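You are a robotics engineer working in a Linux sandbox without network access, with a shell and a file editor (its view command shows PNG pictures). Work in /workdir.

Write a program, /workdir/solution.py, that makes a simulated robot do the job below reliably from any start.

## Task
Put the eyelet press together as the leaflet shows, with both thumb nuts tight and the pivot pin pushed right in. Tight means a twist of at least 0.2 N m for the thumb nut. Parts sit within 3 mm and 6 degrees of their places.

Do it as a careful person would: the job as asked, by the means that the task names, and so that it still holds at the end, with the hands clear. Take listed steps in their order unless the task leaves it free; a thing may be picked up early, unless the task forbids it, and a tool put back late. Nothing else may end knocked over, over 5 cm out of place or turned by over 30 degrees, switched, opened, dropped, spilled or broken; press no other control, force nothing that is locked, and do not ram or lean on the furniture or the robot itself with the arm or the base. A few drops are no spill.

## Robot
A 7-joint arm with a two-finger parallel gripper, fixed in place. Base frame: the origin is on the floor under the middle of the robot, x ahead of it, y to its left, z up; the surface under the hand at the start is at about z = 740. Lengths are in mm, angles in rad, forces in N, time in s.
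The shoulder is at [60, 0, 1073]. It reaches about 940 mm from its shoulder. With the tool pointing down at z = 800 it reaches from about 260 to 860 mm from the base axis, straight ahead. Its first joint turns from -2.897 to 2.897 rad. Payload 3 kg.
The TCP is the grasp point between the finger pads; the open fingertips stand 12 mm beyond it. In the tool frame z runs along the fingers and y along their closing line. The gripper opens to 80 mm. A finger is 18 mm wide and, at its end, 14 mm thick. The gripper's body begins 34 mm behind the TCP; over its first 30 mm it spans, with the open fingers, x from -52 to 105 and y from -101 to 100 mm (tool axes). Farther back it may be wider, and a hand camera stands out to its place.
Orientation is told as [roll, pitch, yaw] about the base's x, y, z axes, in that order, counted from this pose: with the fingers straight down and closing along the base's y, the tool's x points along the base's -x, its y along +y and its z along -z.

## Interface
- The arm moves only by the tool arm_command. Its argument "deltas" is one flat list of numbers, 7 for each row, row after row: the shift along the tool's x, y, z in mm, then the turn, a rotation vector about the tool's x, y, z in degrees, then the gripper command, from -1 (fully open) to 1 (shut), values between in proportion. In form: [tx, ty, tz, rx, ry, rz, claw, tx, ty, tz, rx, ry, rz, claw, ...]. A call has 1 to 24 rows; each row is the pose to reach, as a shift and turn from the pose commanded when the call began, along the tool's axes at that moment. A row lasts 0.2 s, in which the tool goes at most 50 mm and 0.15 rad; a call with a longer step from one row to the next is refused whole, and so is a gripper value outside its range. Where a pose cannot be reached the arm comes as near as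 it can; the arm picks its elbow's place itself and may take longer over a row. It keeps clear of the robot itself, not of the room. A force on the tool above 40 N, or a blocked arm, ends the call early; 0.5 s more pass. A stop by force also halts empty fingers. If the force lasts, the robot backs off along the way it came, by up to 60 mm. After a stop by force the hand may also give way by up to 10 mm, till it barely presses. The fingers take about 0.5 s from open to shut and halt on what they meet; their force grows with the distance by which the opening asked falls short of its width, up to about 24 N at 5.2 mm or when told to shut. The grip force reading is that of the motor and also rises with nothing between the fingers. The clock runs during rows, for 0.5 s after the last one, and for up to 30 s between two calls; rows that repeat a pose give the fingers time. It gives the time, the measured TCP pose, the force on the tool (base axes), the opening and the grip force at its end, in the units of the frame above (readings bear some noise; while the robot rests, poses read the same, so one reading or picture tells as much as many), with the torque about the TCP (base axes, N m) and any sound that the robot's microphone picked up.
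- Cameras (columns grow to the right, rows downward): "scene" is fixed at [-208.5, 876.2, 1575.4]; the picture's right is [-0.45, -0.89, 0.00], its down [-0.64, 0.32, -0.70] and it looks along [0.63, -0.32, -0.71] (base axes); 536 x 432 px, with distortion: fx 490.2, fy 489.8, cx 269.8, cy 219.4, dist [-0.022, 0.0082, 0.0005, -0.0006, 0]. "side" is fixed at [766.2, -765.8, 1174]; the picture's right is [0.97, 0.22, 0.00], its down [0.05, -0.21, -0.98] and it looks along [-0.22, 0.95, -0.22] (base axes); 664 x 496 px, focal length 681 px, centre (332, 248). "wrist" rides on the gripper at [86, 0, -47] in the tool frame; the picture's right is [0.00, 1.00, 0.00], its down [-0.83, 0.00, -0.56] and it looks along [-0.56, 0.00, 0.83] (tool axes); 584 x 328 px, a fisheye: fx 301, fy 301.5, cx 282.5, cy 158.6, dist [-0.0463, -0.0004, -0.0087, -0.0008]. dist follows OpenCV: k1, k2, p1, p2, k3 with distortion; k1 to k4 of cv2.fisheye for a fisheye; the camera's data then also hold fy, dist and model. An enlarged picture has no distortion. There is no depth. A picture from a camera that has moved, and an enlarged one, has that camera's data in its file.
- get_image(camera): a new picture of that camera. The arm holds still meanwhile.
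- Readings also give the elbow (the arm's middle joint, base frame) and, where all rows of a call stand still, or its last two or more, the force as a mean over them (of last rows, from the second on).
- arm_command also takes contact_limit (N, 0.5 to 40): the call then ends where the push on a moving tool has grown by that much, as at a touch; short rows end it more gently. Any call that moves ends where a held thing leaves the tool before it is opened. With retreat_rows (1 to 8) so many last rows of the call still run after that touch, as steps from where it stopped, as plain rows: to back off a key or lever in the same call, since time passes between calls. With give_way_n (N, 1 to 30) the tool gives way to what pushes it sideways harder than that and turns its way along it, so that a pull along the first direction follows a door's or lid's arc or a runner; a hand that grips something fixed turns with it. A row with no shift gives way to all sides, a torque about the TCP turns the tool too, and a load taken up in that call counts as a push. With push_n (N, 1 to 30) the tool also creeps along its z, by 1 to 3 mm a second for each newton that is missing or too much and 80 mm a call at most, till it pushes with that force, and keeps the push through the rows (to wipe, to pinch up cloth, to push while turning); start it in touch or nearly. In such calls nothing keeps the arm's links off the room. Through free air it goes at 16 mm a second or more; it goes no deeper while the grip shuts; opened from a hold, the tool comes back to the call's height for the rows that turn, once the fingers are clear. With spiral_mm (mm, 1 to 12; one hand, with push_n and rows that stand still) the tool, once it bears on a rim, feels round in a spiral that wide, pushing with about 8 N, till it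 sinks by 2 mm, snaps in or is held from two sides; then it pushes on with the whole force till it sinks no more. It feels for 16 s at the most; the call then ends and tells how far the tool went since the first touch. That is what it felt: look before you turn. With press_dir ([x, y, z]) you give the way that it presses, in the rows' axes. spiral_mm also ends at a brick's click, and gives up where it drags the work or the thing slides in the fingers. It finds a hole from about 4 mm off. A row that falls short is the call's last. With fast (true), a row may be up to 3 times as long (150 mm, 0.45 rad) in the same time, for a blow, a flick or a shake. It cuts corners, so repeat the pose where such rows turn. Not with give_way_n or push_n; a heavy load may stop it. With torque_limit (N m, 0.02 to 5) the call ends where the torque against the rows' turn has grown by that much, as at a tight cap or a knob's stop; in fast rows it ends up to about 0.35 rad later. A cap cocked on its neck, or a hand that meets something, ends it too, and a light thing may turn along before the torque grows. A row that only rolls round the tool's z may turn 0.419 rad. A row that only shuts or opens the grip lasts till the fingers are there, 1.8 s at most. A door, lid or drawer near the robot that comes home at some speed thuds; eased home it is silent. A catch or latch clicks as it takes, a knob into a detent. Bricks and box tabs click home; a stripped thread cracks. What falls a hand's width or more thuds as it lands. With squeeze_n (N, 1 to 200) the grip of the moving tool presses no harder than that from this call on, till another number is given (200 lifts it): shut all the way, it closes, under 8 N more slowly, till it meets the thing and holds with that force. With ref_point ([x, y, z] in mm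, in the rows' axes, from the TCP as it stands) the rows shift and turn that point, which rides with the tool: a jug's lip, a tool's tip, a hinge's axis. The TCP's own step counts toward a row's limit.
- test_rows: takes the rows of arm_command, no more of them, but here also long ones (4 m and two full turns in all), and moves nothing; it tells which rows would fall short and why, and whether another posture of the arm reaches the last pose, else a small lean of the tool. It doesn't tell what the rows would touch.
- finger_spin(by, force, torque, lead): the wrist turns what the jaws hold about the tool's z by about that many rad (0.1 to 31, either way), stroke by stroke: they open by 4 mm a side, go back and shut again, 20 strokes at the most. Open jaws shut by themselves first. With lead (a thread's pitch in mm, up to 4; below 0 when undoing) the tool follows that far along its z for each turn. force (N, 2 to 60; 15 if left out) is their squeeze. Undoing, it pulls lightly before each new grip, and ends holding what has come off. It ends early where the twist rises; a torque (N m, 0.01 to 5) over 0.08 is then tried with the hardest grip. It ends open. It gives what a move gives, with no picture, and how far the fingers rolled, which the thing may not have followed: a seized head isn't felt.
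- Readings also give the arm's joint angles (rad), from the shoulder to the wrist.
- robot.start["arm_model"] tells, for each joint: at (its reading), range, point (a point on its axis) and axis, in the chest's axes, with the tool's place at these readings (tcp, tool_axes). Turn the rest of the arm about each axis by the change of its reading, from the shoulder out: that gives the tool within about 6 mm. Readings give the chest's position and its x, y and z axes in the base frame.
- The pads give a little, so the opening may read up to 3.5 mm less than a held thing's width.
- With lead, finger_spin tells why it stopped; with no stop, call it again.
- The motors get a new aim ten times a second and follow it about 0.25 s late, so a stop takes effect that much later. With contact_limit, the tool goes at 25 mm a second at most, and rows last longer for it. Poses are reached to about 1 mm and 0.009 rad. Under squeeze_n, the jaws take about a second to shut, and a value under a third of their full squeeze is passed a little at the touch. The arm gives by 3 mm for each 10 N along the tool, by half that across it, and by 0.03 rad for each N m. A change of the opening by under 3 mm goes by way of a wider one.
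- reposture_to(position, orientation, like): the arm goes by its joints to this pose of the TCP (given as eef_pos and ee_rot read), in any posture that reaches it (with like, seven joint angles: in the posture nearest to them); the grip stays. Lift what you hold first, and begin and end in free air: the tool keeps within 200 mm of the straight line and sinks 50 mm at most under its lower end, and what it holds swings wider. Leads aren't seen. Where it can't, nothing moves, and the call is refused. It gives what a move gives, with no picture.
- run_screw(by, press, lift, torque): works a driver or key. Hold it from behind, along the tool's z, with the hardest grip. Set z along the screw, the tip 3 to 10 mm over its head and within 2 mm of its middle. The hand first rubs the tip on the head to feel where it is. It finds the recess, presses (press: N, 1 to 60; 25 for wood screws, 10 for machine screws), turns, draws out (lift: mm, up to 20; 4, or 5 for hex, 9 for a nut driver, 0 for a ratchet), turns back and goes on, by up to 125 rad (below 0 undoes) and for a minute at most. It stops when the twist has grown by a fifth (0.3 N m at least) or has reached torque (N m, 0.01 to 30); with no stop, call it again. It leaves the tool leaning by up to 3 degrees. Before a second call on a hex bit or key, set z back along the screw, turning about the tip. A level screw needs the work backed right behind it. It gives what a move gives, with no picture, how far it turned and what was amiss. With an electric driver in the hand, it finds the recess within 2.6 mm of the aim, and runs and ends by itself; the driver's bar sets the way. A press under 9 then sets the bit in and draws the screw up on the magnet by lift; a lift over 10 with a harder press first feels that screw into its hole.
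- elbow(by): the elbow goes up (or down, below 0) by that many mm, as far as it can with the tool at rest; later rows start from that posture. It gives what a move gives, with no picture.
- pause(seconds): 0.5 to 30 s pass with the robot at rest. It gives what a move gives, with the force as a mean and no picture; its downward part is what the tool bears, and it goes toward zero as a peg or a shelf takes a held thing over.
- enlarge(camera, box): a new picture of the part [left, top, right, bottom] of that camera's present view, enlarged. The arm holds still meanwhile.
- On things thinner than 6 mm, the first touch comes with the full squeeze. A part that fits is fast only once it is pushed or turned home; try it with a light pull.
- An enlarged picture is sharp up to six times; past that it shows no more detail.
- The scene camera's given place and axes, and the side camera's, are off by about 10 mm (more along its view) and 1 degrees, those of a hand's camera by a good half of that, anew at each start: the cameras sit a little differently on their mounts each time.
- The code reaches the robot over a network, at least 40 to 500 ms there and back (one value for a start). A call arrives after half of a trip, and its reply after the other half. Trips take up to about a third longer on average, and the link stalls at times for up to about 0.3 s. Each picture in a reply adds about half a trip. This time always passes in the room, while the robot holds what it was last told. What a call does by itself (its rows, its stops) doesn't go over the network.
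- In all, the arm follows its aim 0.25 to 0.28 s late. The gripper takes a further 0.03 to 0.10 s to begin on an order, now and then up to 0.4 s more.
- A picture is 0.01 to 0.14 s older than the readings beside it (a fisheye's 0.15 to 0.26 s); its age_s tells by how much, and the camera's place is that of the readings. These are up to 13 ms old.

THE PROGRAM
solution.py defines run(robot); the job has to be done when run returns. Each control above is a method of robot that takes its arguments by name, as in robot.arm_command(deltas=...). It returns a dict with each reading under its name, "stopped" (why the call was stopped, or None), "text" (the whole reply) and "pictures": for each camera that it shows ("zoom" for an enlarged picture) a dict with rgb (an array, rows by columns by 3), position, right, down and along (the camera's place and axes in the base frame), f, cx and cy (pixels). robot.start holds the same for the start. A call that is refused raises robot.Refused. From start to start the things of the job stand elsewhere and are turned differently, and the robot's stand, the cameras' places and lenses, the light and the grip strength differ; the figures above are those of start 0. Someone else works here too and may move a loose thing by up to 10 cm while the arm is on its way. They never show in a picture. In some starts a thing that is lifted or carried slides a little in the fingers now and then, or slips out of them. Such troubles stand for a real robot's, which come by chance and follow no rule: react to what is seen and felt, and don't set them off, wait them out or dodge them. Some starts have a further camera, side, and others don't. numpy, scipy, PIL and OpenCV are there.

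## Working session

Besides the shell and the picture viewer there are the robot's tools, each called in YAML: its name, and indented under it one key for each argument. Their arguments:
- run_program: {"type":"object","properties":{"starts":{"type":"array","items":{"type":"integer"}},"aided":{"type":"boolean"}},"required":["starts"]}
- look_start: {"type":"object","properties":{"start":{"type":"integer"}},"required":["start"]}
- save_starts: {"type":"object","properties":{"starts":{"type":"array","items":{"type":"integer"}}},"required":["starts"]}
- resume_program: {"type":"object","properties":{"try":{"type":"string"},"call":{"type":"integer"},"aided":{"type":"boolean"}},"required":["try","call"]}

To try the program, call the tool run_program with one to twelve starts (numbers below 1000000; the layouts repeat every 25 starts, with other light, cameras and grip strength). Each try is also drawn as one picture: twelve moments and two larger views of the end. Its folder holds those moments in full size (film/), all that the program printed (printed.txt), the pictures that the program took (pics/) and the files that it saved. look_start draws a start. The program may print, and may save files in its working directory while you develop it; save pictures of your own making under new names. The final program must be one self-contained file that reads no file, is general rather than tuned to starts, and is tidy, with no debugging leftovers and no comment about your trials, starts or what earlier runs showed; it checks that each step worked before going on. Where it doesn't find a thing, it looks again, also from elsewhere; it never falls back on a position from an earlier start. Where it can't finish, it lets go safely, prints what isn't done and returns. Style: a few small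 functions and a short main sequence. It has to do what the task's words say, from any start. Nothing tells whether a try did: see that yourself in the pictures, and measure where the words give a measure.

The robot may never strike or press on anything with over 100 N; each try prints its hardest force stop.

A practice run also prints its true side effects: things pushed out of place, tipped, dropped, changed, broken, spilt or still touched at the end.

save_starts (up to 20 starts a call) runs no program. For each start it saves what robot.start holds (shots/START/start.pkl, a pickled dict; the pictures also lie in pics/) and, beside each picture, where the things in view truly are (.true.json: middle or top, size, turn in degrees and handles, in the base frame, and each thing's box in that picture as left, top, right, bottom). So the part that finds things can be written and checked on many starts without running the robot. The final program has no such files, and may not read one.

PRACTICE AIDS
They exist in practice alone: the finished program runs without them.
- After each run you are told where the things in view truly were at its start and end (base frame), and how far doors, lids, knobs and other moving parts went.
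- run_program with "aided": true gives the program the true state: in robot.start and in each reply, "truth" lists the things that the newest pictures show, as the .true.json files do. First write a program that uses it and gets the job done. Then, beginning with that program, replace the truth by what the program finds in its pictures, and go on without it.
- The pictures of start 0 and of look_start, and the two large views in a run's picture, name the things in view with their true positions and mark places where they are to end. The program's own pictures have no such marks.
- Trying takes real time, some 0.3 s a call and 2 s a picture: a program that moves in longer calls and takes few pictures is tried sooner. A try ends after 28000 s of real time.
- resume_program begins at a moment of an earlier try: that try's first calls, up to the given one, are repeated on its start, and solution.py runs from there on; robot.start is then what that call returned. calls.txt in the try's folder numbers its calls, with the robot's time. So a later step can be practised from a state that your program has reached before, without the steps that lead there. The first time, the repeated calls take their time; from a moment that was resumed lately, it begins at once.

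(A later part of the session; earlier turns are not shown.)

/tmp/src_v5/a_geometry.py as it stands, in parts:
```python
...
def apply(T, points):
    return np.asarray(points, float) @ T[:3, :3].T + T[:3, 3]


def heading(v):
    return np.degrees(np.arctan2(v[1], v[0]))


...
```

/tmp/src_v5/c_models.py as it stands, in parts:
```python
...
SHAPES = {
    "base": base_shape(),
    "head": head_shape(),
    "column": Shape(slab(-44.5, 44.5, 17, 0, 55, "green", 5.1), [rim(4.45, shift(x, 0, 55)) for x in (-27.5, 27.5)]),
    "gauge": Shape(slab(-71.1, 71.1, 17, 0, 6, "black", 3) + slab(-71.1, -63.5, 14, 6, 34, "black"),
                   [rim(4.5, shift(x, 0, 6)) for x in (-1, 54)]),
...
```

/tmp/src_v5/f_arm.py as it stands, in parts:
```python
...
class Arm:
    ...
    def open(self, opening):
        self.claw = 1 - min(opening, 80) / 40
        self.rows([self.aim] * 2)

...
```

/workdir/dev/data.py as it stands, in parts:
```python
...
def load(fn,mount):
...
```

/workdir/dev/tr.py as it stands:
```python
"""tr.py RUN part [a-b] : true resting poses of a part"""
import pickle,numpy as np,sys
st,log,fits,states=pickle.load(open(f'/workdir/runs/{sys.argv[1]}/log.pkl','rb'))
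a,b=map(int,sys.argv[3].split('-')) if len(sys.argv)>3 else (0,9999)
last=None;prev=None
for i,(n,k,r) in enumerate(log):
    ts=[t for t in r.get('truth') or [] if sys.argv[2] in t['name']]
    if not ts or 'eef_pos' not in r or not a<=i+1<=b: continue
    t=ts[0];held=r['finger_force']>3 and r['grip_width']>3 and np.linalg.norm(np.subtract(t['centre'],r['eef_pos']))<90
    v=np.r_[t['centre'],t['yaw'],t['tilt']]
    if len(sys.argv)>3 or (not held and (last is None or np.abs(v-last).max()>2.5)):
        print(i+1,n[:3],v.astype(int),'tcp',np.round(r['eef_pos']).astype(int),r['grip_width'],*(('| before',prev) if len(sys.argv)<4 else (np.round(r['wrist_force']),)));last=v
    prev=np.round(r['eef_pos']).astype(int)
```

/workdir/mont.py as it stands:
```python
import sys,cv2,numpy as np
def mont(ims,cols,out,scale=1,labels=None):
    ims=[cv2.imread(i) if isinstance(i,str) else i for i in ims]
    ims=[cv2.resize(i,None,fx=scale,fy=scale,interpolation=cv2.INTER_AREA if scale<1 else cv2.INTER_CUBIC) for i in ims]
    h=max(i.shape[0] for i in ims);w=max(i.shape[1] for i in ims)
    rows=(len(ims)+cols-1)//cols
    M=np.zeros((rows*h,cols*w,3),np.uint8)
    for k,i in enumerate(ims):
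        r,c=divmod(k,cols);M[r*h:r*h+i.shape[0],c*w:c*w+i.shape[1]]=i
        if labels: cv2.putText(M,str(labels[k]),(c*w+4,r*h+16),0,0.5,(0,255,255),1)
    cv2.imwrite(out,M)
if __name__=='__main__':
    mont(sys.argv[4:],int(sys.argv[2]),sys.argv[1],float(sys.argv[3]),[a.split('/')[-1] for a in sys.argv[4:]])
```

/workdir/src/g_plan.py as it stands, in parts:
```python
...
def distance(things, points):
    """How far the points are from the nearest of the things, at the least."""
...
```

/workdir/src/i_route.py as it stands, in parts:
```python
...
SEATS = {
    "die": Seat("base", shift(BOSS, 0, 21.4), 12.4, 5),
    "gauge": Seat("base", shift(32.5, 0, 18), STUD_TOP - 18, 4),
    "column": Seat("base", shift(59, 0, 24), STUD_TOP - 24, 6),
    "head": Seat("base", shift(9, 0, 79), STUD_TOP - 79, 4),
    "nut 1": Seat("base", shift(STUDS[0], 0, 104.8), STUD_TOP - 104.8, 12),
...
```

run_program:
  starts: [53,54,55,57,59,60,61,62,64,65,68,73]
  aided: true

```text
start 53: the program ran to its end; ended at 1636 s after 650 calls; force stops 0; side effects: none; picture: runs/020_start53/film.png
truly, at the start (base frame, mm): press base middle [594.0, 50.0, 801.0], turned 97.0 degrees; lower die middle [531.0, -222.0, 754.0], turned -25.0 degrees; edge gauge middle [504.0, 373.0, 765.0], turned 10.0 degrees; column block middle [824.0, 35.0, 767.0], turned 14.0 degrees; press head middle [662.0, 323.0, 780.0], turned -91.0 degrees; return spring middle [611.0, -274.0, 755.0], turned 18.0 degrees; press ram middle [678.0, -9.0, 749.0], turned 133.0 degrees; press lever middle [741.0, -227.0, 809.0], turned -91.0 degrees; pivot pin middle [668.0, -228.0, 752.0], turned -91.0 degrees; thumb nut middle [613.0, -203.0, 752.0], turned 93.0 degrees; thumb nut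 middle [502.0, -346.0, 748.0], turned 103.0 degrees; wide cream tray middle [662.0, 323.0, 746.0], turned -91.0 degrees
truly, at the end (base frame, mm): press base middle [594.0, 50.0, 801.0], turned 97.0 degrees; lower die middle [601.0, -15.0, 775.0], turned 136.0 degrees; edge gauge middle [590.0, 82.0, 775.0], turned 97.0 degrees; column block middle [587.0, 109.0, 791.0], turned -83.0 degrees; press head middle [592.0, 58.0, 855.0], turned 96.0 degrees; return spring middle [600.0, -16.0, 853.0], turned 18.0 degrees; press ram middle [657.0, -18.0, 749.0], turned 4.0 degrees; press lever middle [597.0, 11.0, 928.0], turned 96.0 degrees; pivot pin middle [602.0, 19.0, 877.0], turned 97.0 degrees; thumb nut middle [590.0, 81.0, 860.0], turned -68.0 degrees; thumb nut middle [502.0, -346.0, 748.0], turned 103.0 degrees; narrow cream tray middle [667.0, -192.0, 762.0], turned -91.0 degrees; wide cream tray middle [662.0, 323.0, 746.0], turned -91.0 degrees
die: it is not in the fingers
column: it is not in the fingers
nut 1: it is not in the fingers
ram: it is not in the fingers
ram: it is not in the fingers
ram: there is no way to hold it
ram: there is no way to hold it
ram: there is no way to hold it
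ram: there is no way to hold it
ram: there is no way to hold it
ram: there is no way to hold it
ram: there is no way to hold it
ram: there is no way to hold it
ram: there is no way to hold it
ram: there is no way to hold it
Not done: ram

start 54: the program ran to its end; ended at 2073 s after 989 calls; force stops 0; side effects: none; picture: runs/020_start54/film.png
truly, at the start (base frame, mm): press base middle [648.0, 10.0, 801.0], turned -90.0 degrees; lower die middle [509.0, -317.0, 754.0], turned -147.0 degrees; edge gauge middle [529.0, 186.0, 767.0], turned -147.0 degrees; column block middle [517.0, 7.0, 767.0], turned -78.0 degrees; press head middle [650.0, 280.0, 780.0], turned -80.0 degrees; return spring middle [763.0, 85.0, 751.0], turned -7.0 degrees; press ram middle [655.0, -391.0, 749.0], turned 54.0 degrees; press lever middle [738.0, -269.0, 809.0], turned -90.0 degrees; pivot pin middle [665.0, -271.0, 752.0], turned -90.0 degrees; thumb nut middle [634.0, -208.0, 752.0], turned -8.0 degrees; thumb nut middle [469.0, -367.0, 748.0], turned -56.0 degrees; wide cream tray middle [650.0, 280.0, 746.0], turned -80.0 degrees
truly, at the end (base frame, mm): press base middle [648.0, 10.0, 801.0], turned -90.0 degrees; lower die middle [648.0, 75.0, 775.0], turned -18.0 degrees; edge gauge middle [648.0, -22.0, 775.0], turned -90.0 degrees; column block middle [648.0, -49.0, 791.0], turned 90.0 degrees; press head middle [649.0, 2.0, 855.0], turned -91.0 degrees; return spring middle [650.0, 76.0, 853.0], turned 31.0 degrees; press ram middle [650.0, 76.0, 837.0], turned -40.0 degrees; press lever middle [650.0, 50.0, 928.0], turned -91.0 degrees; pivot pin middle [643.0, 42.0, 877.0], turned -92.0 degrees; thumb nut middle [458.0,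 157.0, 748.0], turned 22.0 degrees; thumb nut middle [648.0, -21.0, 860.0], turned 149.0 degrees; wide cream tray middle [650.0, 280.0, 746.0], turned -80.0 degrees; narrow cream tray middle [663.0, -235.0, 762.0], turned -90.0 degrees; eyelet press leaflet middle [925.0, 313.0, 873.0], turned -90.0 degrees
column: it is not in the fingers
column: it is not in the fingers
head: it is not in the fingers
nut 1: it is not in the fingers
ram: it is not in the fingers
ram: it is not in the fingers
pin: it is not in the fingers
pin: it did not come square between the fingers

start 55: the program ran to its end; ended at 2005 s after 854 calls; force stops 0; side effects: none; picture: runs/020_start55/film.png
truly, at the start (base frame, mm): press base middle [561.0, 576.0, 801.0], turned -150.0 degrees; lower die middle [720.0, 328.0, 758.0], turned -105.0 degrees; edge gauge middle [218.0, 603.0, 766.0], turned 150.0 degrees; column block middle [331.0, 775.0, 771.0], turned -65.0 degrees; press head middle [267.0, 753.0, 780.0], turned -51.0 degrees; return spring middle [437.0, 422.0, 751.0], turned -76.0 degrees; press ram middle [465.0, 322.0, 749.0], turned -66.0 degrees; press lever middle [712.0, 402.0, 809.0], turned -45.0 degrees; pivot pin middle [662.0, 350.0, 752.0], turned -45.0 degrees; thumb nut middle [540.0, 245.0, 748.0], turned 157.0 degrees; thumb nut middle [655.0, 293.0, 752.0], turned -43.0 degrees; narrow cream tray middle [635.0, 373.0, 762.0], turned -45.0 degrees
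truly, at the end (base frame, mm): press base middle [561.0, 575.0, 801.0], turned -150.0 degrees; lower die middle [618.0, 608.0, 775.0], turned 161.0 degrees; edge gauge middle [533.0, 559.0, 775.0], turned -150.0 degrees; column block middle [510.0, 546.0, 791.0], turned 30.0 degrees; press head middle [554.0, 571.0, 855.0], turned -151.0 degrees; return spring middle [620.0, 607.0, 853.0], turned 83.0 degrees; press ram middle [619.0, 607.0, 837.0], turned 81.0 degrees; press lever middle [596.0, 594.0, 928.0], turned -151.0 degrees; pivot pin middle [587.0, 596.0, 877.0], turned -149.0 degrees; thumb nut middle [534.0, 560.0, 860.0], turned 118.0 degrees; thumb nut middle [654.0, 294.0, 752.0], turned -43.0 degrees; narrow cream tray middle [635.0, 375.0, 762.0], turned -45.0 degrees; eyelet press leaflet middle [415.0, 953.0, 873.0], turned -45.0 degrees
gauge: it is not in the fingers
head: it does not go in
head: it is not in the fingers
head: it is not in the fingers
ram: it is not in the fingers
ram: the fingers did not get round it
lever: it is not in the fingers

start 57: the program ran to its end; ended at 932 s after 287 calls; force stops 0; side effects: none; picture: runs/020_start57/film.png
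truly, at the start (base frame, mm): press base middle [608.0, 108.0, 801.0], turned 71.0 degrees; lower die middle [655.0, -53.0, 758.0], turned 80.0 degrees; edge gauge middle [528.0, 463.0, 766.0], turned 122.0 degrees; column block middle [748.0, 192.0, 767.0], turned 68.0 degrees; press head middle [713.0, 369.0, 780.0], turned -111.0 degrees; return spring middle [746.0, -13.0, 751.0], turned 130.0 degrees; press ram middle [679.0, -258.0, 754.0], turned -150.0 degrees; press lever middle [738.0, -170.0, 809.0], turned -90.0 degrees; pivot pin middle [665.0, -171.0, 752.0], turned -90.0 degrees; thumb nut middle [506.0, -100.0, 748.0], turned -123.0 degrees; thumb nut middle [617.0, -212.0, 752.0], turned -114.0 degrees; wide cream tray middle [663.0, 365.0, 746.0], turned -90.0 degrees
truly, at the end (base frame, mm): press base middle [608.0, 108.0, 801.0], turned 71.0 degrees; lower die middle [587.0, 46.0, 775.0], turned -134.0 degrees; edge gauge middle [619.0, 138.0, 775.0], turned 71.0 degrees; column block middle [776.0, 257.0, 779.0], turned 96.0 degrees; press head middle [713.0, 369.0, 780.0], turned -111.0 degrees; return spring middle [746.0, -13.0, 751.0], turned 130.0 degrees; press ram middle [679.0, -258.0, 754.0], turned -150.0 degrees; press lever middle [738.0, -170.0, 809.0], turned -90.0 degrees; pivot pin middle [665.0, -171.0, 752.0], turned -90.0 degrees; thumb nut middle [506.0, -100.0, 748.0], turned -123.0 degrees; thumb nut middle [617.0, -212.0, 752.0], turned -114.0 degrees; eyelet press leaflet middle [918.0, 430.0, 873.0], turned -90.0 degrees; wide cream tray middle [663.0, 365.0, 746.0], turned -90.0 degrees
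die: it is not in the fingers
column: it is not in the fingers
column: something is in the way
column: there is no way to hold it
column: there is no way to hold it
column: there is no way to hold it
column: there is no way to hold it
column: there is no way to hold it
column: there is no way to hold it
column: there is no way to hold it
column: there is no way to hold it
column: there is no way to hold it
column: there is no way to hold it
Not done: column

start 59: the program ran to its end; ended at 1679 s after 812 calls; force stops 0; side effects: none; picture: runs/020_start59/film.png
truly, at the start (base frame, mm): press base middle [663.0, -34.0, 801.0], turned -173.0 degrees; lower die middle [790.0, -319.0, 754.0], turned -150.0 degrees; edge gauge middle [532.0, 138.0, 766.0], turned 73.0 degrees; column block middle [747.0, 168.0, 771.0], turned -114.0 degrees; press head middle [663.0, 165.0, 780.0], turned -90.0 degrees; return spring middle [512.0, -168.0, 751.0], turned 101.0 degrees; press ram middle [651.0, -316.0, 753.0], turned 90.0 degrees; press lever middle [738.0, -369.0, 809.0], turned -90.0 degrees; pivot pin middle [665.0, -371.0, 752.0], turned -90.0 degrees; thumb nut middle [529.0, -294.0, 748.0], turned 148.0 degrees; thumb nut middle [600.0, -331.0, 752.0], turned -78.0 degrees
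truly, at the end (base frame, mm): press base middle [663.0, -35.0, 801.0], turned -173.0 degrees; lower die middle [728.0, -27.0, 775.0], turned 85.0 degrees; edge gauge middle [630.0, -39.0, 775.0], turned -173.0 degrees; column block middle [604.0, -42.0, 791.0], turned 7.0 degrees; press head middle [655.0, -37.0, 855.0], turned -174.0 degrees; return spring middle [729.0, -29.0, 853.0], turned 161.0 degrees; press ram middle [729.0, -29.0, 837.0], turned -95.0 degrees; press lever middle [702.0, -32.0, 928.0], turned -175.0 degrees; pivot pin middle [694.0, -26.0, 877.0], turned -174.0 degrees; thumb nut middle [632.0, -39.0, 860.0], turned 157.0 degrees; thumb nut middle [600.0, -331.0, 752.0], turned -77.0 degrees; wide cream tray middle [663.0, 165.0, 746.0], turned -90.0 degrees; eyelet press leaflet middle [918.0, 267.0, 873.0], turned -91.0 degrees; narrow cream tray middle [663.0, -335.0, 762.0], turned -90.0 degrees
column: it is not in the fingers
nut 1: it is not in the fingers
ram: it is not in the fingers
lever: it is not in the fingers

start 60: the program ran to its end; ended at 2060 s after 882 calls; force stops 0; side effects: none; picture: runs/020_start60/film.png
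truly, at the start (base frame, mm): press base middle [638.0, -96.0, 801.0], turned -84.0 degrees; lower die middle [588.0, -235.0, 758.0], turned -94.0 degrees; edge gauge middle [559.0, 287.0, 769.0], turned 78.0 degrees; column block middle [506.0, -22.0, 767.0], turned 165.0 degrees; press head middle [662.0, 213.0, 780.0], turned -96.0 degrees; return spring middle [588.0, -382.0, 755.0], turned 55.0 degrees; press ram middle [819.0, -168.0, 749.0], turned -101.0 degrees; press lever middle [738.0, -369.0, 809.0], turned -90.0 degrees; pivot pin middle [665.0, -371.0, 752.0], turned -90.0 degrees; thumb nut middle [506.0, -335.0, 748.0], turned -38.0 degrees; thumb nut middle [478.0, -445.0, 748.0], turned -7.0 degrees; wide cream tray middle [662.0, 213.0, 746.0], turned -96.0 degrees
truly, at the end (base frame, mm): press base middle [638.0, -96.0, 801.0], turned -85.0 degrees; lower die middle [631.0, -31.0, 775.0], turned 176.0 degrees; edge gauge middle [641.0, -128.0, 775.0], turned -85.0 degrees; column block middle [643.0, -155.0, 791.0], turned -85.0 degrees; press head middle [639.0, -104.0, 855.0], turned -85.0 degrees; return spring middle [633.0, -29.0, 853.0], turned -175.0 degrees; press ram middle [633.0, -30.0, 837.0], turned -140.0 degrees; press lever middle [635.0, -56.0, 928.0], turned -85.0 degrees; pivot pin middle [629.0, -64.0, 877.0], turned 95.0 degrees; thumb nut middle [641.0, -127.0, 860.0], turned 115.0 degrees; thumb nut middle [478.0, -445.0, 748.0], turned -7.0 degrees; narrow cream tray middle [663.0, -343.0, 762.0], turned -91.0 degrees; wide cream tray middle [661.0, 213.0, 746.0], turned -96.0 degrees
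die: it is not in the fingers
gauge: it is not in the fingers
head: it is not in the fingers
nut 1: it is not in the fingers
ram: it is not in the fingers
ram: it is not in the fingers
ram: it went past its seat
lever: it is not in the fingers
pin: it is not in the fingers

start 61: the program ran to its end; ended at 1898 s after 887 calls; force stops 1, the hardest at 40 N; side effects: none; picture: runs/020_start61/film.png
truly, at the start (base frame, mm): press base middle [562.0, 159.0, 801.0], turned -13.0 degrees; lower die middle [641.0, -234.0, 754.0], turned -39.0 degrees; edge gauge middle [590.0, 470.0, 769.0], turned 79.0 degrees; column block middle [754.0, 207.0, 767.0], turned 107.0 degrees; press head middle [730.0, 409.0, 780.0], turned 76.0 degrees; return spring middle [495.0, -23.0, 751.0], turned -90.0 degrees; press ram middle [782.0, -263.0, 749.0], turned 104.0 degrees; press lever middle [738.0, -119.0, 809.0], turned -90.0 degrees; pivot pin middle [665.0, -121.0, 752.0], turned -90.0 degrees; thumb nut middle [505.0, -160.0, 748.0], turned -23.0 degrees; thumb nut middle [566.0, -246.0, 748.0], turned 168.0 degrees
truly, at the end (base frame, mm): press base middle [562.0, 159.0, 801.0], turned -13.0 degrees; lower die middle [498.0, 174.0, 775.0], turned -30.0 degrees; edge gauge middle [593.0, 152.0, 775.0], turned -13.0 degrees; column block middle [619.0, 146.0, 791.0], turned 167.0 degrees; press head middle [570.0, 158.0, 855.0], turned -14.0 degrees; return spring middle [498.0, 176.0, 853.0], turned 61.0 degrees; press ram middle [498.0, 176.0, 837.0], turned 90.0 degrees; press lever middle [523.0, 170.0, 928.0], turned -14.0 degrees; pivot pin middle [529.0, 162.0, 877.0], turned -13.0 degrees; thumb nut middle [592.0,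 152.0, 860.0], turned 125.0 degrees; thumb nut middle [565.0, -246.0, 748.0], turned 168.0 degrees; narrow cream tray middle [663.0, -85.0, 762.0], turned -90.0 degrees; wide cream tray middle [673.0, 423.0, 746.0], turned -88.0 degrees
die: the arm was stopped
die: the arm was stopped
die: the arm was stopped
die: the arm was stopped
gauge: it is not in the fingers
gauge: it is not in the fingers
gauge: it is not in the fingers
gauge: it is not in the fingers
nut 1: it is not in the fingers
spring: it is not in the fingers
ram: it is not in the fingers
lever: it is not in the fingers
pin: it is not in the fingers

start 62: the program ran to its end; ended at 3567 s after 1303 calls; force stops 0; side effects: none; picture: runs/020_start62/film.png
truly, at the start (base frame, mm): press base middle [647.0, 60.0, 801.0], turned -92.0 degrees; lower die middle [735.0, 36.0, 754.0], turned -179.0 degrees; edge gauge middle [554.0, 429.0, 769.0], turned 124.0 degrees; column block middle [535.0, 64.0, 767.0], turned 163.0 degrees; press head middle [673.0, 300.0, 780.0], turned 87.0 degrees; return spring middle [477.0, -304.0, 751.0], turned 125.0 degrees; press ram middle [400.0, -168.0, 750.0], turned -49.0 degrees; press lever middle [738.0, -220.0, 809.0], turned -90.0 degrees; pivot pin middle [665.0, -221.0, 752.0], turned -90.0 degrees; thumb nut middle [478.0, -159.0, 748.0], turned -11.0 degrees; thumb nut middle [561.0, -198.0, 752.0], turned 137.0 degrees; wide cream tray middle [663.0, 315.0, 746.0], turned -90.0 degrees
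truly, at the end (base frame, mm): press base middle [646.0, 60.0, 801.0], turned -93.0 degrees; lower die middle [649.0, 126.0, 775.0], turned -46.0 degrees; edge gauge middle [645.0, 27.0, 775.0], turned -92.0 degrees; column block middle [644.0, 1.0, 791.0], turned -93.0 degrees; press head middle [646.0, 52.0, 855.0], turned -93.0 degrees; return spring middle [648.0, 133.0, 855.0], turned 98.0 degrees; press ram middle [400.0, -168.0, 750.0], turned -49.0 degrees; press lever middle [561.0, 72.0, 780.0], turned 20.0 degrees; pivot pin middle [665.0, -221.0, 752.0], turned -90.0 degrees; thumb nut middle [478.0, -159.0, 748.0], turned -11.0 degrees; thumb nut middle [645.0, 28.0, 860.0], turned -51.0 degrees; skirt on a hanger middle [697.0, -825.0, 1092.0], turned -178.0 degrees
head: it is not in the fingers
spring: it is not in the fingers
ram: there is no way to hold it
ram: there is no way to hold it
ram: there is no way to hold it
ram: there is no way to hold it
ram: there is no way to hold it
ram: there is no way to hold it
ram: there is no way to hold it
ram: there is no way to hold it
ram: there is no way to hold it
ram: there is no way to hold it
ram: there is no way to hold it
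ram: there is no way to hold it
Not done: ram
lever: it is not in the fingers
lever: the fingers did not get round it
lever: the fingers did not get round it
lever: it sits badly in the fingers
lever: it is not to be seen
lever: it is not to be seen
lever: it is not to be seen
lever: it is not to be seen
lever: it is not to be seen
lever: it is not to be seen
lever: it is not to be seen
lever: it is not to be seen
Not done: lever

start 64: the program ran to its end; ended at 2997 s after 1170 calls; force stops 0; side effects: none; picture: runs/020_start64/film.png
truly, at the start (base frame, mm): press base middle [461.0, 427.0, 801.0], turned 54.0 degrees; lower die middle [625.0, 202.0, 754.0], turned -101.0 degrees; edge gauge middle [609.0, 567.0, 757.0], turned 80.0 degrees; column block middle [422.0, 650.0, 771.0], turned -62.0 degrees; press head middle [331.0, 657.0, 780.0], turned -54.0 degrees; return spring middle [528.0, 344.0, 751.0], turned -157.0 degrees; press ram middle [686.0, 85.0, 749.0], turned 77.0 degrees; press lever middle [783.0, 331.0, 809.0], turned -45.0 degrees; pivot pin middle [732.0, 279.0, 752.0], turned -45.0 degrees; thumb nut middle [623.0, 320.0, 752.0], turned -48.0 degrees; thumb nut middle [720.0, 201.0, 752.0], turned -168.0 degrees
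truly, at the end (base frame, mm): press base middle [461.0, 427.0, 801.0], turned 54.0 degrees; lower die middle [423.0, 374.0, 775.0], turned 140.0 degrees; edge gauge middle [480.0, 454.0, 775.0], turned 54.0 degrees; column block middle [496.0, 475.0, 791.0], turned -126.0 degrees; press head middle [466.0, 433.0, 855.0], turned 54.0 degrees; return spring middle [423.0, 372.0, 853.0], turned 147.0 degrees; press ram middle [423.0, 373.0, 837.0], turned 168.0 degrees; press lever middle [777.0, 325.0, 809.0], turned -45.0 degrees; pivot pin middle [733.0, 279.0, 752.0], turned -45.0 degrees; thumb nut middle [480.0, 452.0, 860.0], turned 31.0 degrees; thumb nut middle [720.0, 201.0, 752.0], turned -168.0 degrees; narrow cream tray middle [706.0, 303.0, 762.0], turned -45.0 degrees; skirt on a hanger middle [1183.0, -125.0, 1092.0], turned -133.0 degrees
die: it is not in the fingers
column: it is not in the fingers
nut 1: it is not in the fingers
spring: it is not in the fingers
spring: it is not in the fingers
lever: it is not in the fingers
lever: it is not to be seen
lever: it is not to be seen
lever: it is not to be seen
lever: it is not to be seen
lever: it is not to be seen
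lever: it is not to be seen
lever: it is not to be seen
lever: it is not to be seen
lever: it is not to be seen
lever: it is not to be seen
lever: it is not to be seen
Not done: lever

start 65: the program ran to its end; ended at 2718 s after 1034 calls; force stops 0; side effects: none; picture: runs/020_start65/film.png
truly, at the start (base frame, mm): press base middle [548.0, 417.0, 801.0], turned -52.0 degrees; lower die middle [722.0, 448.0, 754.0], turned 84.0 degrees; edge gauge middle [373.0, 616.0, 761.0], turned -56.0 degrees; column block middle [443.0, 677.0, 771.0], turned 151.0 degrees; press head middle [249.0, 545.0, 776.0], turned -38.0 degrees; return spring middle [568.0, 215.0, 751.0], turned -72.0 degrees; press ram middle [698.0, 224.0, 753.0], turned -132.0 degrees; press lever middle [818.0, 296.0, 809.0], turned -45.0 degrees; pivot pin middle [768.0, 243.0, 752.0], turned -45.0 degrees; thumb nut middle [689.0, 176.0, 752.0], turned 143.0 degrees; thumb nut middle [744.0, 150.0, 752.0], turned -12.0 degrees
truly, at the end (base frame, mm): press base middle [548.0, 417.0, 801.0], turned -52.0 degrees; lower die middle [653.0, 368.0, 750.0], turned -152.0 degrees; edge gauge middle [569.0, 392.0, 775.0], turned -52.0 degrees; column block middle [585.0, 370.0, 791.0], turned -52.0 degrees; press head middle [554.0, 411.0, 855.0], turned -53.0 degrees; return spring middle [509.0, 470.0, 853.0], turned 24.0 degrees; press ram middle [509.0, 470.0, 837.0], turned 108.0 degrees; press lever middle [525.0, 450.0, 928.0], turned -53.0 degrees; pivot pin middle [524.0, 439.0, 877.0], turned -51.0 degrees; thumb nut middle [690.0, 176.0, 752.0], turned 143.0 degrees; thumb nut middle [568.0, 392.0, 860.0], turned 34.0 degrees; wide cream tray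 middle [398.0, 629.0, 746.0], turned -47.0 degrees; narrow cream tray middle [741.0, 267.0, 762.0], turned -45.0 degrees; eyelet press leaflet middle [524.0, 850.0, 873.0], turned -45.0 degrees
die: it is not in the fingers
die: there is no way to hold it
die: there is no way to hold it
die: there is no way to hold it
die: there is no way to hold it
die: there is no way to hold it
die: there is no way to hold it
die: there is no way to hold it
die: there is no way to hold it
die: there is no way to hold it
die: there is no way to hold it
die: there is no way to hold it
Not done: die
column: it is not in the fingers
column: it did not come square between the fingers
column: it did not come square between the fingers
column: it did not come square between the fingers
column: it did not come square between the fingers
column: it did not come square between the fingers
column: it did not come square between the fingers
head: it is not in the fingers
ram: it is not in the fingers
pin: it is not in the fingers
pin: it went past its seat

start 68: the program ran to its end; ended at 2117 s after 971 calls; force stops 0; side effects: none; picture: runs/020_start68/film.png
truly, at the start (base frame, mm): press base middle [588.0, 425.0, 801.0], turned -160.0 degrees; lower die middle [639.0, 160.0, 754.0], turned 52.0 degrees; edge gauge middle [273.0, 614.0, 769.0], turned 100.0 degrees; column block middle [476.0, 624.0, 771.0], turned -48.0 degrees; press head middle [400.0, 596.0, 780.0], turned -48.0 degrees; return spring middle [721.0, 276.0, 755.0], turned 65.0 degrees; press ram middle [811.0, 207.0, 758.0], turned -170.0 degrees; press lever middle [818.0, 296.0, 809.0], turned -45.0 degrees; pivot pin middle [768.0, 243.0, 752.0], turned -45.0 degrees; thumb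 nut middle [589.0, 197.0, 748.0], turned -59.0 degrees; thumb nut middle [801.0, 90.0, 748.0], turned 96.0 degrees; wide cream tray middle [400.0, 596.0, 746.0], turned -48.0 degrees
truly, at the end (base frame, mm): press base middle [588.0, 425.0, 801.0], turned -160.0 degrees; lower die middle [650.0, 448.0, 775.0], turned -151.0 degrees; edge gauge middle [557.0, 414.0, 775.0], turned -160.0 degrees; column block middle [532.0, 405.0, 791.0], turned -160.0 degrees; press head middle [581.0, 422.0, 855.0], turned -160.0 degrees; return spring middle [651.0, 447.0, 853.0], turned -161.0 degrees; press ram middle [650.0, 446.0, 837.0], turned 105.0 degrees; press lever middle [626.0, 437.0, 928.0], turned -160.0 degrees; pivot pin middle [616.0, 441.0, 877.0], turned -158.0 degrees; thumb nut middle [559.0, 414.0, 860.0], turned -91.0 degrees; thumb nut middle [801.0, 90.0, 748.0], turned 96.0 degrees; narrow cream tray middle [741.0, 268.0, 762.0], turned -45.0 degrees; wide cream tray middle [400.0, 596.0, 746.0], turned -48.0 degrees
die: it is not in the fingers
die: the fingers did not get round it
head: it is not in the fingers
nut 1: it is not in the fingers
spring: it is not in the fingers
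ram: it is not in the fingers
ram: the fingers did not get round it
ram: the fingers did not get round it
ram: the fingers did not get round it
ram: the fingers did not get round it
ram: the fingers did not get round it
lever: it is not in the fingers

start 73: the program ran to its end; ended at 1054 s after 488 calls; force stops 0; side effects: none; picture: runs/020_start73/film.png
truly, at the start (base frame, mm): press base middle [601.0, -40.0, 801.0], turned -90.0 degrees; lower die middle [641.0, -385.0, 758.0], turned -63.0 degrees; edge gauge middle [650.0, 196.0, 761.0], turned -97.0 degrees; column block middle [738.0, 185.0, 771.0], turned -90.0 degrees; press head middle [496.0, 269.0, 776.0], turned -107.0 degrees; return spring middle [737.0, 18.0, 751.0], turned 147.0 degrees; press ram middle [506.0, -323.0, 750.0], turned -171.0 degrees; press lever middle [738.0, -320.0, 809.0], turned -90.0 degrees; pivot pin middle [665.0, -321.0, 752.0], turned -90.0 degrees; thumb nut middle [569.0, -298.0, 752.0], turned 37.0 degrees; thumb nut middle [622.0, -441.0, 748.0], turned 106.0 degrees; narrow cream tray middle [663.0, -285.0, 762.0], turned -90.0 degrees
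truly, at the end (base frame, mm): press base middle [601.0, -40.0, 801.0], turned -90.0 degrees; lower die middle [601.0, 25.0, 775.0], turned 88.0 degrees; edge gauge middle [601.0, -73.0, 775.0], turned -90.0 degrees; column block middle [601.0, -99.0, 791.0], turned -90.0 degrees; press head middle [602.0, -49.0, 855.0], turned -91.0 degrees; return spring middle [603.0, 26.0, 853.0], turned -156.0 degrees; press ram middle [603.0, 25.0, 837.0], turned -34.0 degrees; press lever middle [603.0, -1.0, 928.0], turned -91.0 degrees; pivot pin middle [596.0, -8.0, 877.0], turned 89.0 degrees; thumb nut middle [601.0, -72.0, 860.0], turned 158.0 degrees; thumb nut middle [622.0, -441.0, 748.0], turned 106.0 degrees; wide cream tray middle [663.0, 215.0, 746.0], turned -90.0 degrees; narrow cream tray middle [661.0, -286.0, 762.0], turned -90.0 degrees
pin: it is not in the fingers
```

```bash
cd /workdir; cat dev/sec.sh; sh dev/sec.sh 020_start61 die 200 | head -60
```

```text
#!/bin/bash
awk -v a="===== $2" 'index($0,"====="){p=0} index($0,a){p=1} p' /workdir/runs/$1/out.txt | sed 's/  */ /g' | cut -c1-${3:-130}
0 0s ===== die real 0
10 10s search base [(0.14, 565, 160, 738), (0.07, 758, 433, 738), (0.07, 752, 445, 739)]
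10 10s search leaflet [(0.14, 810, 476, 741), (0.13, 817, 591, 741), (0.11, 810, 525, 741), (0.1, 817, 479, 741)]
13 21s search leaflet []
27 37s mount [ 6.66 1.31 -13.74] 738.88 [0.5 0.48 0.55 0.55]
27 37s search narrow tray [(0.3, 662, -85, 738), (0.22, 662, -85, 738), (0.16, 666, 417, 738), (0.13, 653, -94, 738)]
27 37s search wide tray [(0.36, 672, 423, 738), (0.28, 676, 422, 738), (0.2, 678, 417, 738), (0.16, 663, -70, 742)]
27 37s search head [(0.42, 730, 408, 743), (0.13, 712, 411, 742), (0.12, 709, 409, 742), (0.09, 741, 451, 742)]
27 37s search column [(0.33, 754, 207, 738), (0.33, 754, 207, 738), (0.11, 759, 195, 738), (0.1, 726, 440, 742)]
29 58s [0] identify column score 0.55 at [753.26 206.84 766.37]
29 58s search lever [(0.2, 738, -125, 742), (0.17, 731, -612, 738), (0.11, 570, -666, 738)]
31 63s [1] identify lever score 0.31 at [ 737.98 -120.79 807.35]
33 67s [2] identify lever score 0.12 at [ 721.66 -620.61 803.36]
34 70s TROUBLE die the arm was stopped
44 80s search base [(0.27, 562, 159, 737), (0.09, 583, 154, 737), (0.07, 553, 140, 737), (0.06, 755, 407, 737)]
44 80s search leaflet [(0.19, 815, 479, 740), (0.14, 815, 535, 740), (0.13, 828, 571, 740), (0.1, 817, 490, 740)]
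47 90s search leaflet []
47 90s search narrow tray [(0.28, 662, -85, 738), (0.2, 673, 406, 738), (0.18, 666, -86, 738)]
47 90s search wide tray [(0.33, 672, 421, 738), (0.29, 672, 421, 738), (0.19, 662, -100, 742), (0.18, 662, -69, 742)]
47 90s search head [(0.29, 729, 408, 743), (0.12, 744, 402, 743), (0.12, 713, 411, 742), (0.11, 702, 410, 742)]
47 90s search column [(0.37, 754, 206, 738), (0.37, 754, 206, 738), (0.19, 750, 218, 738), (0.19, 750, 218, 738)]
49 108s [3] identify column score 0.53 at [751.76 207.26 766.37]
49 108s search lever [(0.2, 738, -124, 742), (0.17, 734, -616, 738), (0.11, 569, -666, 738), (0.08, 577, -685, 738)]
51 112s [4] identify lever score 0.31 at [ 738.05 -120.3 807.42]
53 114s [5] identify lever score 0.07 at [ 730.2 -610.14 803.36]
55 117s [6] identify lever score 0.07 at [ 567.48 -674.13 803.36]
56 119s TROUBLE die the arm was stopped
66 131s search base [(0.35, 561, 159, 737), (0.11, 582, 154, 737), (0.1, 553, 138, 737), (0.08, 757, 406, 737)]
66 131s search leaflet [(0.17, 815, 472, 740), (0.16, 827, 564, 740), (0.11, 814, 535, 740), (0.1, 806, 479, 740)]
69 140s search leaflet []
69 140s search narrow tray [(0.36, 662, -85, 739), (0.26, 662, -86, 738), (0.17, 672, 403, 738), (0.17, 666, 416, 738)]
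69 140s search wide tray [(0.4, 672, 422, 738), (0.33, 672, 422, 738), (0.19, 661, -70, 743), (0.17, 691, 417, 738)]
69 140s search head [(0.44, 729, 407, 743), (0.19, 739, 405, 743), (0.14, 716, 410, 742), (0.13, 708, 411, 742)]
69 140s search column [(0.56, 753, 206, 738), (0.56, 753, 206, 738), (0.16, 749, 219, 738)]
71 158s [7] identify column score 0.54 at [753.45 207.61 766.38]
71 158s search lever [(0.2, 738, -125, 743), (0.16, 725, -607, 738), (0.11, 567, -665, 738), (0.09, 581, -681, 738)]
73 163s [8] identify lever score 0.31 at [ 737.82 -119.25 807.62]
75 166s [9] identify lever score 0.11 at [ 725.24 -599.96 803.37]
77 168s [10] identify lever score 0.07 at [ 566.89 -673.71 803.36]
78 173s TROUBLE die the arm was stopped
88 184s search base [(0.3, 561, 158, 737), (0.09, 582, 154, 737), (0.09, 554, 141, 737), (0.08, 759, 407, 737)]
88 184s search leaflet [(0.19, 815, 479, 740), (0.11, 815, 434, 740), (0.1, 818, 499, 740), (0.1, 809, 479, 740)]
91 194s search leaflet []
91 194s search narrow tray [(0.31, 662, -85, 738), (0.22, 662, -85, 738), (0.18, 666, 416, 738), (0.17, 673, 404, 738)]
91 194s search wide tray [(0.38, 672, 422, 738), (0.29, 675, 422, 738), (0.19, 661, -65, 742), (0.16, 692, 417, 738)]
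91 194s search head [(0.43, 729, 408, 742), (0.13, 709, 411, 742), (0.1, 736, 433, 743), (0.08, 742, 459, 742)]
91 194s search column [(0.54, 753, 206, 738), (0.54, 753, 206, 738), (0.19, 747, 204, 738), (0.07, 727, 438, 742)]
93 212s [11] identify column score 0.54 at [753.39 207.73 766.37]
93 212s search lever [(0.18, 738, -125, 742), (0.17, 731, -612, 738), (0.17, 727, -606, 738), (0.11, 569, -662, 738)]
95 217s [12] identify lever score 0.32 at [ 738.09 -119.38 807.46]
97 220s [13] identify lever score 0.17 at [ 725.93 -623.53 803.36]
99 222s [14] identify lever score 0.08 at [ 727.13 -597.54 803.36]
100 226s TROUBLE die the arm was stopped
110 236s search base [(0.39, 561, 159, 738), (0.12, 582, 154, 737), (0.08, 746, 417, 737), (0.08, 756, 403, 737)]
110 236s search leaflet [(0.19, 817, 480, 740), (0.17, 822, 480, 740), (0.12, 824, 509, 740), (0.12, 828, 477, 740)]
113 247s search leaflet []
113 247s search narrow tray [(0.33, 661, -85, 738), (0.24, 661, -85, 738), (0.15, 674, 404, 738), (0.14, 651, -75, 738)]
113 247s search wide tray [(0.36, 674, 423, 738), (0.32, 674, 423, 738), (0.18, 661, -70, 742), (0.18, 661, -97, 742)]
113 247s search head [(0.36, 731, 408, 742), (0.14, 715, 412, 742), (0.09, 736, 431, 742)]
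113 247s search column [(0.53, 753, 206, 738), (0.53, 753, 206, 738), (0.1, 727, 440, 742)]
```

```bash
cd /workdir && sh dev/sec.sh 020_start62 ram 200 | head -12; sh dev/sec.sh 020_start62 spring 260 | grep -v sink | head -50;  sh dev/sec.sh 020_start64 lever 200 | head -24
```

```text
396 837s ===== ram real 1255
403 847s [61] locate ram score 0.16 moved [ 1.88 -3.65 1.49] [ 6.38 -0.48 0.62]
408 858s search ram [(0.19, 248, 618, 756), (0.11, 835, 392, 754), (0.1, 828, 416, 754), (0.09, 286, 732, 752), (0.08, 315, 674, 753), (0.08, 302, 739, 752), (0.07, 731, 677, 752), (0.07, 237, 606, 75
411 865s [62] identify ram score 0.25 at [185.49 617.24 778.84]
415 873s [63] identify ram score 0.26 at [833.03 416.86 751.22]
419 880s [64] identify ram score 0.25 at [827.25 452.8 757.66]
423 889s [65] identify ram score 0.26 at [296.45 744. 751.29]
427 899s [66] identify ram score 0.17 at [314.49 677.27 758.16]
431 908s [67] identify ram score 0.25 at [308.84 751.05 751.18]
435 918s [68] identify ram score 0.22 at [729.5 691.52 751.91]
439 927s [69] identify ram score 0.19 at [217.7 613.2 778.59]
447 942s [70] locate ram score 0.21 moved [-2.9 3.63 2.81] [ 6.88 -0.98 7.04]
293 634s ===== spring real 1018
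300 646s [46] locate spring score 0.46 moved [-0.15 0.11 0. ] [-0. -0. -1.39]
300 646s plan spring seat cost 2.8 0.08 0.24 slant (0, 0) at [ 0.87 0. 19.92] z [-0.17 0. -0.98] x [-0.98 0. 0.17]
305 659s [47] last spring score 0.45 moved [ 0.36 -0.07 -0. ] [ 0. -0. 1.06]
309 669s down [-0.78 -0.39 -0.1 ]
311 673s lifted 23.3 22.5 37.4
313 676s TROUBLE CHAOS drop spring 20 -12.66
315 679s TROUBLE spring it is not in the fingers
324 693s [48] locate spring score 0.0 moved [ 0.61 -1.12 0.02] [-0.16 0.05 -0.35]
329 703s search spring [(0.39, 523, -349, 751), (0.36, 509, -334, 750), (0.21, 524, -335, 746), (0.2, 693, -584, 753), (0.16, 517, -344, 739), (0.12, 375, -187, 739), (0.12, 304, -624, 739), (0.11, 546, -100, 743)]
332 710s [49] identify spring score 0.36 at [ 516.32 -342.53 751.39]
337 719s [50] identify spring score 0.21 at [ 681.31 -604.75 753.31]
342 728s [51] identify spring score 0.17 at [ 362.57 -201.53 753.45]
346 738s [52] identify spring score 0.09 at [ 284.65 -626.95 753.27]
350 746s [53] identify spring score 0.23 at [553.38 -87.87 753.38]
358 761s [54] locate spring score 0.35 moved [-0.19 -0.21 -0.15] [-0.48 -0.34 -1.1 ]
358 761s plan spring seat cost 2.91 0.01 9.1 slant (0, 0) at [11. 0. 15.] z [-1. 0. -0.] x [-0. 0. 1.]
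363 773s [55] last spring score 0.42 moved [ 0.68 0.17 -0.61] [2.34 2.43 1.75]
369 786s down [ 1.17 0.36 -0.52]
371 790s lifted 23.3 22.1 37.0
376 801s [56] press head score 0.29 moved [-3.52 -1.21 -0.01] [ 0. -0. 0.71]
377 801s [57] hold spring score 0.41 moved [ 0.06 -0.04 -0.16] [ 0.06 0.04 -0.02]
380 810s [58] press head score 0.24 moved [-0.11 0.55 -0. ] [-0. -0. -0.37]
381 810s [59] hold spring score 0.39 moved [ 0.09 -0.01 -0.04] [0.01 0.03 0.03]
396 837s [60] seated spring score 0.29 moved [-1.33 0.24 -2.3 ] [-0.26 0.34 -0.03]
612 1266s ===== lever real 1879
617 1275s [88] locate lever score 0.36 moved [-0.5 -0.26 0.02] [ 0.01 -0.01 -0.07]
617 1275s plan lever seat cost 2.4 0.13 0.12 slant (0, 0) at [ 18.75 -0.51 116.63] z [ 0.13 0.17 -0.98] x [-0.86 -0.47 -0.19]
619 1283s [89] last lever score 0.36 moved [-0.75 -0.11 0. ] [0. 0. 0.32]
626 1296s down [-0.29 1.67 1.22]
628 1300s lifted 20.9 20.1 27.8
630 1302s TROUBLE CHAOS drop lever 60 36.96
632 1305s TROUBLE lever it is not in the fingers
637 1313s [90] locate lever score 0.12 moved [-1.19 -1.54 0. ] [ 0. 0. -0.75]
641 1321s search lever [(0.08, 781, 323, 743), (0.07, 789, 322, 743), (0.06, 927, -91, 739), (0.06, 917, -72, 739), (0.06, 962, -249, 762), (0.05, 937, -232, 745), (0.05, 970, -281, 743)]
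643 1334s [91] identify lever score 0.13 at [782.4 329.73 808.24]
645 1342s [92] identify lever score 0.17 at [ 983.99 -102.21 804.15]
647 1350s [93] identify lever score 0.16 at [969.86 -83.2 804.14]
649 1357s [94] identify lever score 0.16 at [ 977.17 -179.07 804.14]
651 1365s [95] identify lever score 0.11 at [ 993.82 -180.87 750.8 ]
653 1373s [96] identify lever score 0.15 at [ 963.69 -177.66 804.14]
663 1388s search leaflet [(0.19, 420, 816, 741), (0.13, 419, 822, 741), (0.12, 374, 862, 741), (0.12, 427, 814, 741)]
666 1396s search leaflet []
666 1396s search narrow tray [(0.3, 706, 301, 739), (0.22, 706, 301, 739), (0.19, 341, 644, 739), (0.18, 341, 644, 739)]
666 1396s search wide tray [(0.4, 331, 656, 739), (0.34, 331, 656, 739), (0.22, 692, 315, 743), (0.21, 714, 292, 743)]
666 1396s search nut 2 [(0.32, 719, 201, 743)]
666 1396s search pin [(0.27, 726, 276, 751), (0.22, 412, -27, 748), (0.18, 424, -75, 748), (0.16, 426, -27, 748)]
669 1418s [97] identify pin score 0.52 at [732.94 278.15 750.73]
669 1418s search lever [(0.08, 777, 316, 747), (0.07, 762, 311, 775), (0.06, 787, 312, 743), (0.06, 946, -316, 749), (0.06, 955, -321, 746), (0.06, 916, -254, 755), (0.05, 933, -217, 739), (0.05, 804,
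```

```bash
cd /workdir && for d in runs/019* runs/020*; do echo "$d $(grep 'search leaflet' $d/out.txt | head -2 | cut -d' ' -f5-8 | tr '\n' ' ') $(grep -m1 ' mount ' $d/out.txt | cut -d' ' -f3- | tr -s ' ')"; done; grep -n "stopped" runs/020_start61/out.txt | cut -c1-200 | head; python - <<'E'
exec(open('/workdir/dev/data.py').read())
FO=pickle.load(open('/workdir/dev/found.pkl','rb'))
D=[]
for s in range(25):
    P=FO[s];th=[(SHAPES[n],P[n]) for n in('narrow tray','wide tray','base')]
    N=P['narrow tray']
    d={n:distance(th,apply(P[n],SHAPES[n].middle)[None]*[1,1,0]+[0,0,742])[0] for n in SEATS}
    loc=np.array([apply(inv(N)@P[n],SHAPES[n].middle) for n in SEATS])
    print(s,max(d,key=d.get),int(max(d.values())),loc.min(0)[:2].round(),loc.max(0)[:2].round(),(inv(N)@P['wide tray'])[:2,3].round(),(inv(N)@P['leaflet'])[:2,3].round(),round(heading((inv(N)@P['leaflet'])[:,0])))
E
```

```text
runs/019_start25 [(0.27, 370, 869, 741), [(0.2, 373, 877, 741),  mount [ 2.88 -0.13 -3.61] 739.82 [0.59 0.49 0.57 0.57]
runs/019_start26 [(0.16, 446, 837, 741), [(0.17, 444, 829, 741),  mount [ 6.83 -0.58 -13.44] 739.7 [0.58 0.52 0.55 0.56]
runs/019_start34 [(0.21, 820, 273, 741), []  mount [ 6.07 -4.61 -6.8 ] 739.87 [0.49 0.6 0.56 0.52]
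runs/019_start35 [(0.25, 822, 252, 741), []  mount [-6.32 -2.77 1.64] 739.49 [0.53 0.48 0.48 0.44]
runs/019_start36 [(0.17, 814, 478, 741), [(0.15, 808, 478, 741),  mount [ 8.61 0.48 -11.24] 739.62 [0.5 0.5 0.56 0.52]
runs/019_start40 [(0.18, 455, 782, 741), []  mount [-2.18 1.67 1.43] 739.92 [0.56 0.47 0.51 0.53]
runs/019_start43 [(0.16, 454, 790, 741), []  mount [ 5.51 -2.33 -4.01] 739.55 [0.53 0.53 0.43 0.53]
runs/019_start48 [(0.23, 818, 285, 741), []  mount [ 8.95 -4.55 -12.39] 737.43 [0.56 0.47 0.55 0.58]
runs/019_start49 [(0.18, 771, -374, 741), []  mount [ 3.95 -2.08 -11.63] 739.24 [0.51 0.56 0.5 0.53]
runs/019_start52 [(0.22, 833, 387, 741), []  mount [-2.47 2.33 1.49] 739.52 [0.54 0.47 0.44 0.55]
runs/019_start63 [(0.17, 376, 852, 741), []  mount [ 0.48 -2.89 -2.38] 739.19 [0.51 0.58 0.57 0.53]
runs/019_start66 [(0.16, 457, 856, 741), [(0.15, 465, 862, 741),  mount [ 0.49 2.62 -2.51] 739.37 [0.54 0.49 0.44 0.55]
runs/020_start53 [(0.22, 824, 377, 741), []  mount [ 2.23 1.35 -1.51] 739.74 [0.53 0.46 0.51 0.58]
runs/020_start54 [(0.17, 830, 316, 741), []  mount [-5.59 3.37 9.04] 739.46 [0.54 0.46 0.51 0.55]
runs/020_start55 [(0.18, 341, 891, 741), [(0.15, 335, 889, 741),  mount [ 0.62 -5.11 -0.98] 739.62 [0.55 0.55 0.43 0.56]
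runs/020_start57 [(0.19, 827, 435, 741), []  mount [ 0.9 -0.26 0.05] 740.03 [0.54 0.42 0.48 0.46]
runs/020_start59 [(0.22, 826, 270, 741), []  mount [-1.14 3.83 6.24] 739.82 [0.54 0.61 0.49 0.51]
runs/020_start60 [(0.27, 831, 257, 741), []  mount [ 0.37 -6.9 -5.47] 740.07 [0.52 0.47 0.52 0.49]
runs/020_start61 [(0.14, 810, 476, 741), []  mount [ 6.66 1.31 -13.74] 738.88 [0.5 0.48 0.55 0.55]
runs/020_start62 [(0.2, 829, 386, 741), []  mount [-5.33 2.56 11.87] 739.57 [0.55 0.51 0.52 0.57]
runs/020_start64 [(0.17, 422, 820, 741), []  mount [ 0.28 -1.07 -2.84] 739.66 [0.51 0.49 0.49 0.52]
runs/020_start65 [(0.18, 449, 773, 741), []  mount [-7.78 -2.54 -1.69] 739.77 [0.51 0.43 0.51 0.5 ]
runs/020_start68 [(0.22, 447, 779, 741), []  mount [-6.57 -1.89 -1.44] 739.44 [0.56 0.58 0.52 0.53]
runs/020_start73 [(0.25, 827, 272, 741), []  mount [-1.54 3.69 -1.7 ] 739.82 [0.57 0.48 0.52 0.55]
14:34 70s TROUBLE die the arm was stopped
27:56 119s TROUBLE die the arm was stopped
40:78 173s TROUBLE die the arm was stopped
53:100 226s TROUBLE die the arm was stopped
0 spring 81 [-508. -163.] [124. 135.] [-500.   -0.] [-586.  160.] -3
1 nut 1 147 [-560. -268.] [160. 132.] [-524.   -2.] [-566.  160.] 1
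2 ram 117 [-593. -132.] [155. 185.] [-544.    5.] [-566.  152.] 0
3 column 118 [-570. -177.] [157. 155.] [-514.  -10.] [-572.  150.] 2
4 column 89 [-515. -194.] [156. 101.] [-515.  -12.] [-552.  166.] -2
5 spring 64 [-530. -158.] [93. 76.] [-529.    8.] [-567.  156.] -1
6 column 117 [-540. -169.] [192. 155.] [-539.   -0.] [-587.  160.] -2
7 column 48 [-598. -158.] [124.  83.] [-500.   -3.] [-564.  150.] 0
8 ram 135 [-506. -153.] [164. 255.] [-500.    0.] [-580.  163.] 0
9 spring 57 [-504. -151.] [ 34. 128.] [-500.   -0.] [-607.  162.] -1
10 column 80 [-622. -185.] [110. 156.] [-549.   -2.] [-586.  163.] -1
11 column 88 [-558. -168.] [179. 123.] [-508.    8.] [-570.  159.] -1
12 ram 139 [-615. -260.] [119.  76.] [-500.    1.] [-566.  164.] 0
13 nut 2 76 [-557. -146.] [186. 171.] [-541.   -1.] [-565.  163.] 0
14 gauge 92 [-516. -165.] [139. 119.] [-515.  -12.] [-569.  158.] -2
15 spring 38 [-544. -158.] [ 84. 116.] [-500.    1.] [-566.  166.] 0
16 column 105 [-518. -169.] [175. 134.] [-520.    2.] [-563.  158.] 2
17 ram 89 [-545. -117.] [ 66. 133.] [-504.    2.] [-568.  155.] 2
18 nut 2 58 [-578. -156.] [168.  77.] [-476.   -8.] [-566.  158.] -1
19 spring 84 [-613. -168.] [ 72. 205.] [-499.    1.] [-564.  154.] 0
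20 gauge 90 [-568. -169.] [117.  80.] [-502.    9.] [-553.  169.] 0
21 head 130 [-526. -176.] [87. 84.] [-517.   -2.] [-567.  161.] 0
22 column 103 [-528. -151.] [158. 163.] [-528.    3.] [-563.  156.] 0
23 spring 71 [-556. -167.] [155.  76.] [-499.    0.] [-566.  159.] -1
24 column 126 [-511. -167.] [60. 94.] [-510.   17.] [-549.  187.] -1
```

```bash
cd /workdir && cat dev/t10.py; python dev/t10.py 4 0.7 020_start64:90,91,88 020_start62:61,63; grep -m2 "search ram" runs/020_start62/out.txt | cut -c1-200; grep -m3 "identify ram" runs/020_start62/out.txt; python dev/tr.py 020_start64 lever;  python dev/tr.py 020_start62 ram
```

```text
exec(open('/workdir/dev/data.py').read())
ims=[];labs=[]
for a in sys.argv[3:]:
    r,ns=a.split(':');fits=runlog(r)[2]
    for n in ns.split(','):
        f=[x for x in fits if x[0]==int(n.rstrip('+'))][0]
        for v in fitviews(f):
            im=(255*(v.rgb[...,::-1]/255.)**0.65).astype(np.uint8).copy()
            if n[-1]=='+': draw(im,v,SHAPES[f[2]],f[5])
            ims.append(im);labs.append(f'{r} {n} {f[1]}')
mont(ims,int(sys.argv[1]),'/workdir/m.png',float(sys.argv[2]),labs)
35 78s search ram [(0.14, 226, 381, 753), (0.14, 608, 391, 755), (0.1, 549, 415, 752), (0.1, 704, -639, 755)]
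408 858s search ram [(0.19, 248, 618, 756), (0.11, 835, 392, 754), (0.1, 828, 416, 754), (0.09, 286, 732, 752), (0.08, 315, 674, 753), (0.08, 302, 739, 752), (0.07, 731, 677, 752), (0.07, 237, 606, 75
40 93s [3] identify ram score 0.11 at [193.43 376.12 750.97]
44 100s [4] identify ram score 0.16 at [592.21 412.88 765.16]
48 105s [5] identify ram score 0.2 at [547.21 390.53 756.01]
1 rep [783 331 809 -45   0] tcp [ 660  -24 1100] 79.9 | before None
631 arm [777 325 809 -45   8] tcp [801 314 960] 79.9 | before [801 314 960]
1 rep [ 400 -168  750  -49   83] tcp [ 583   27 1087] 79.9 | before None
```

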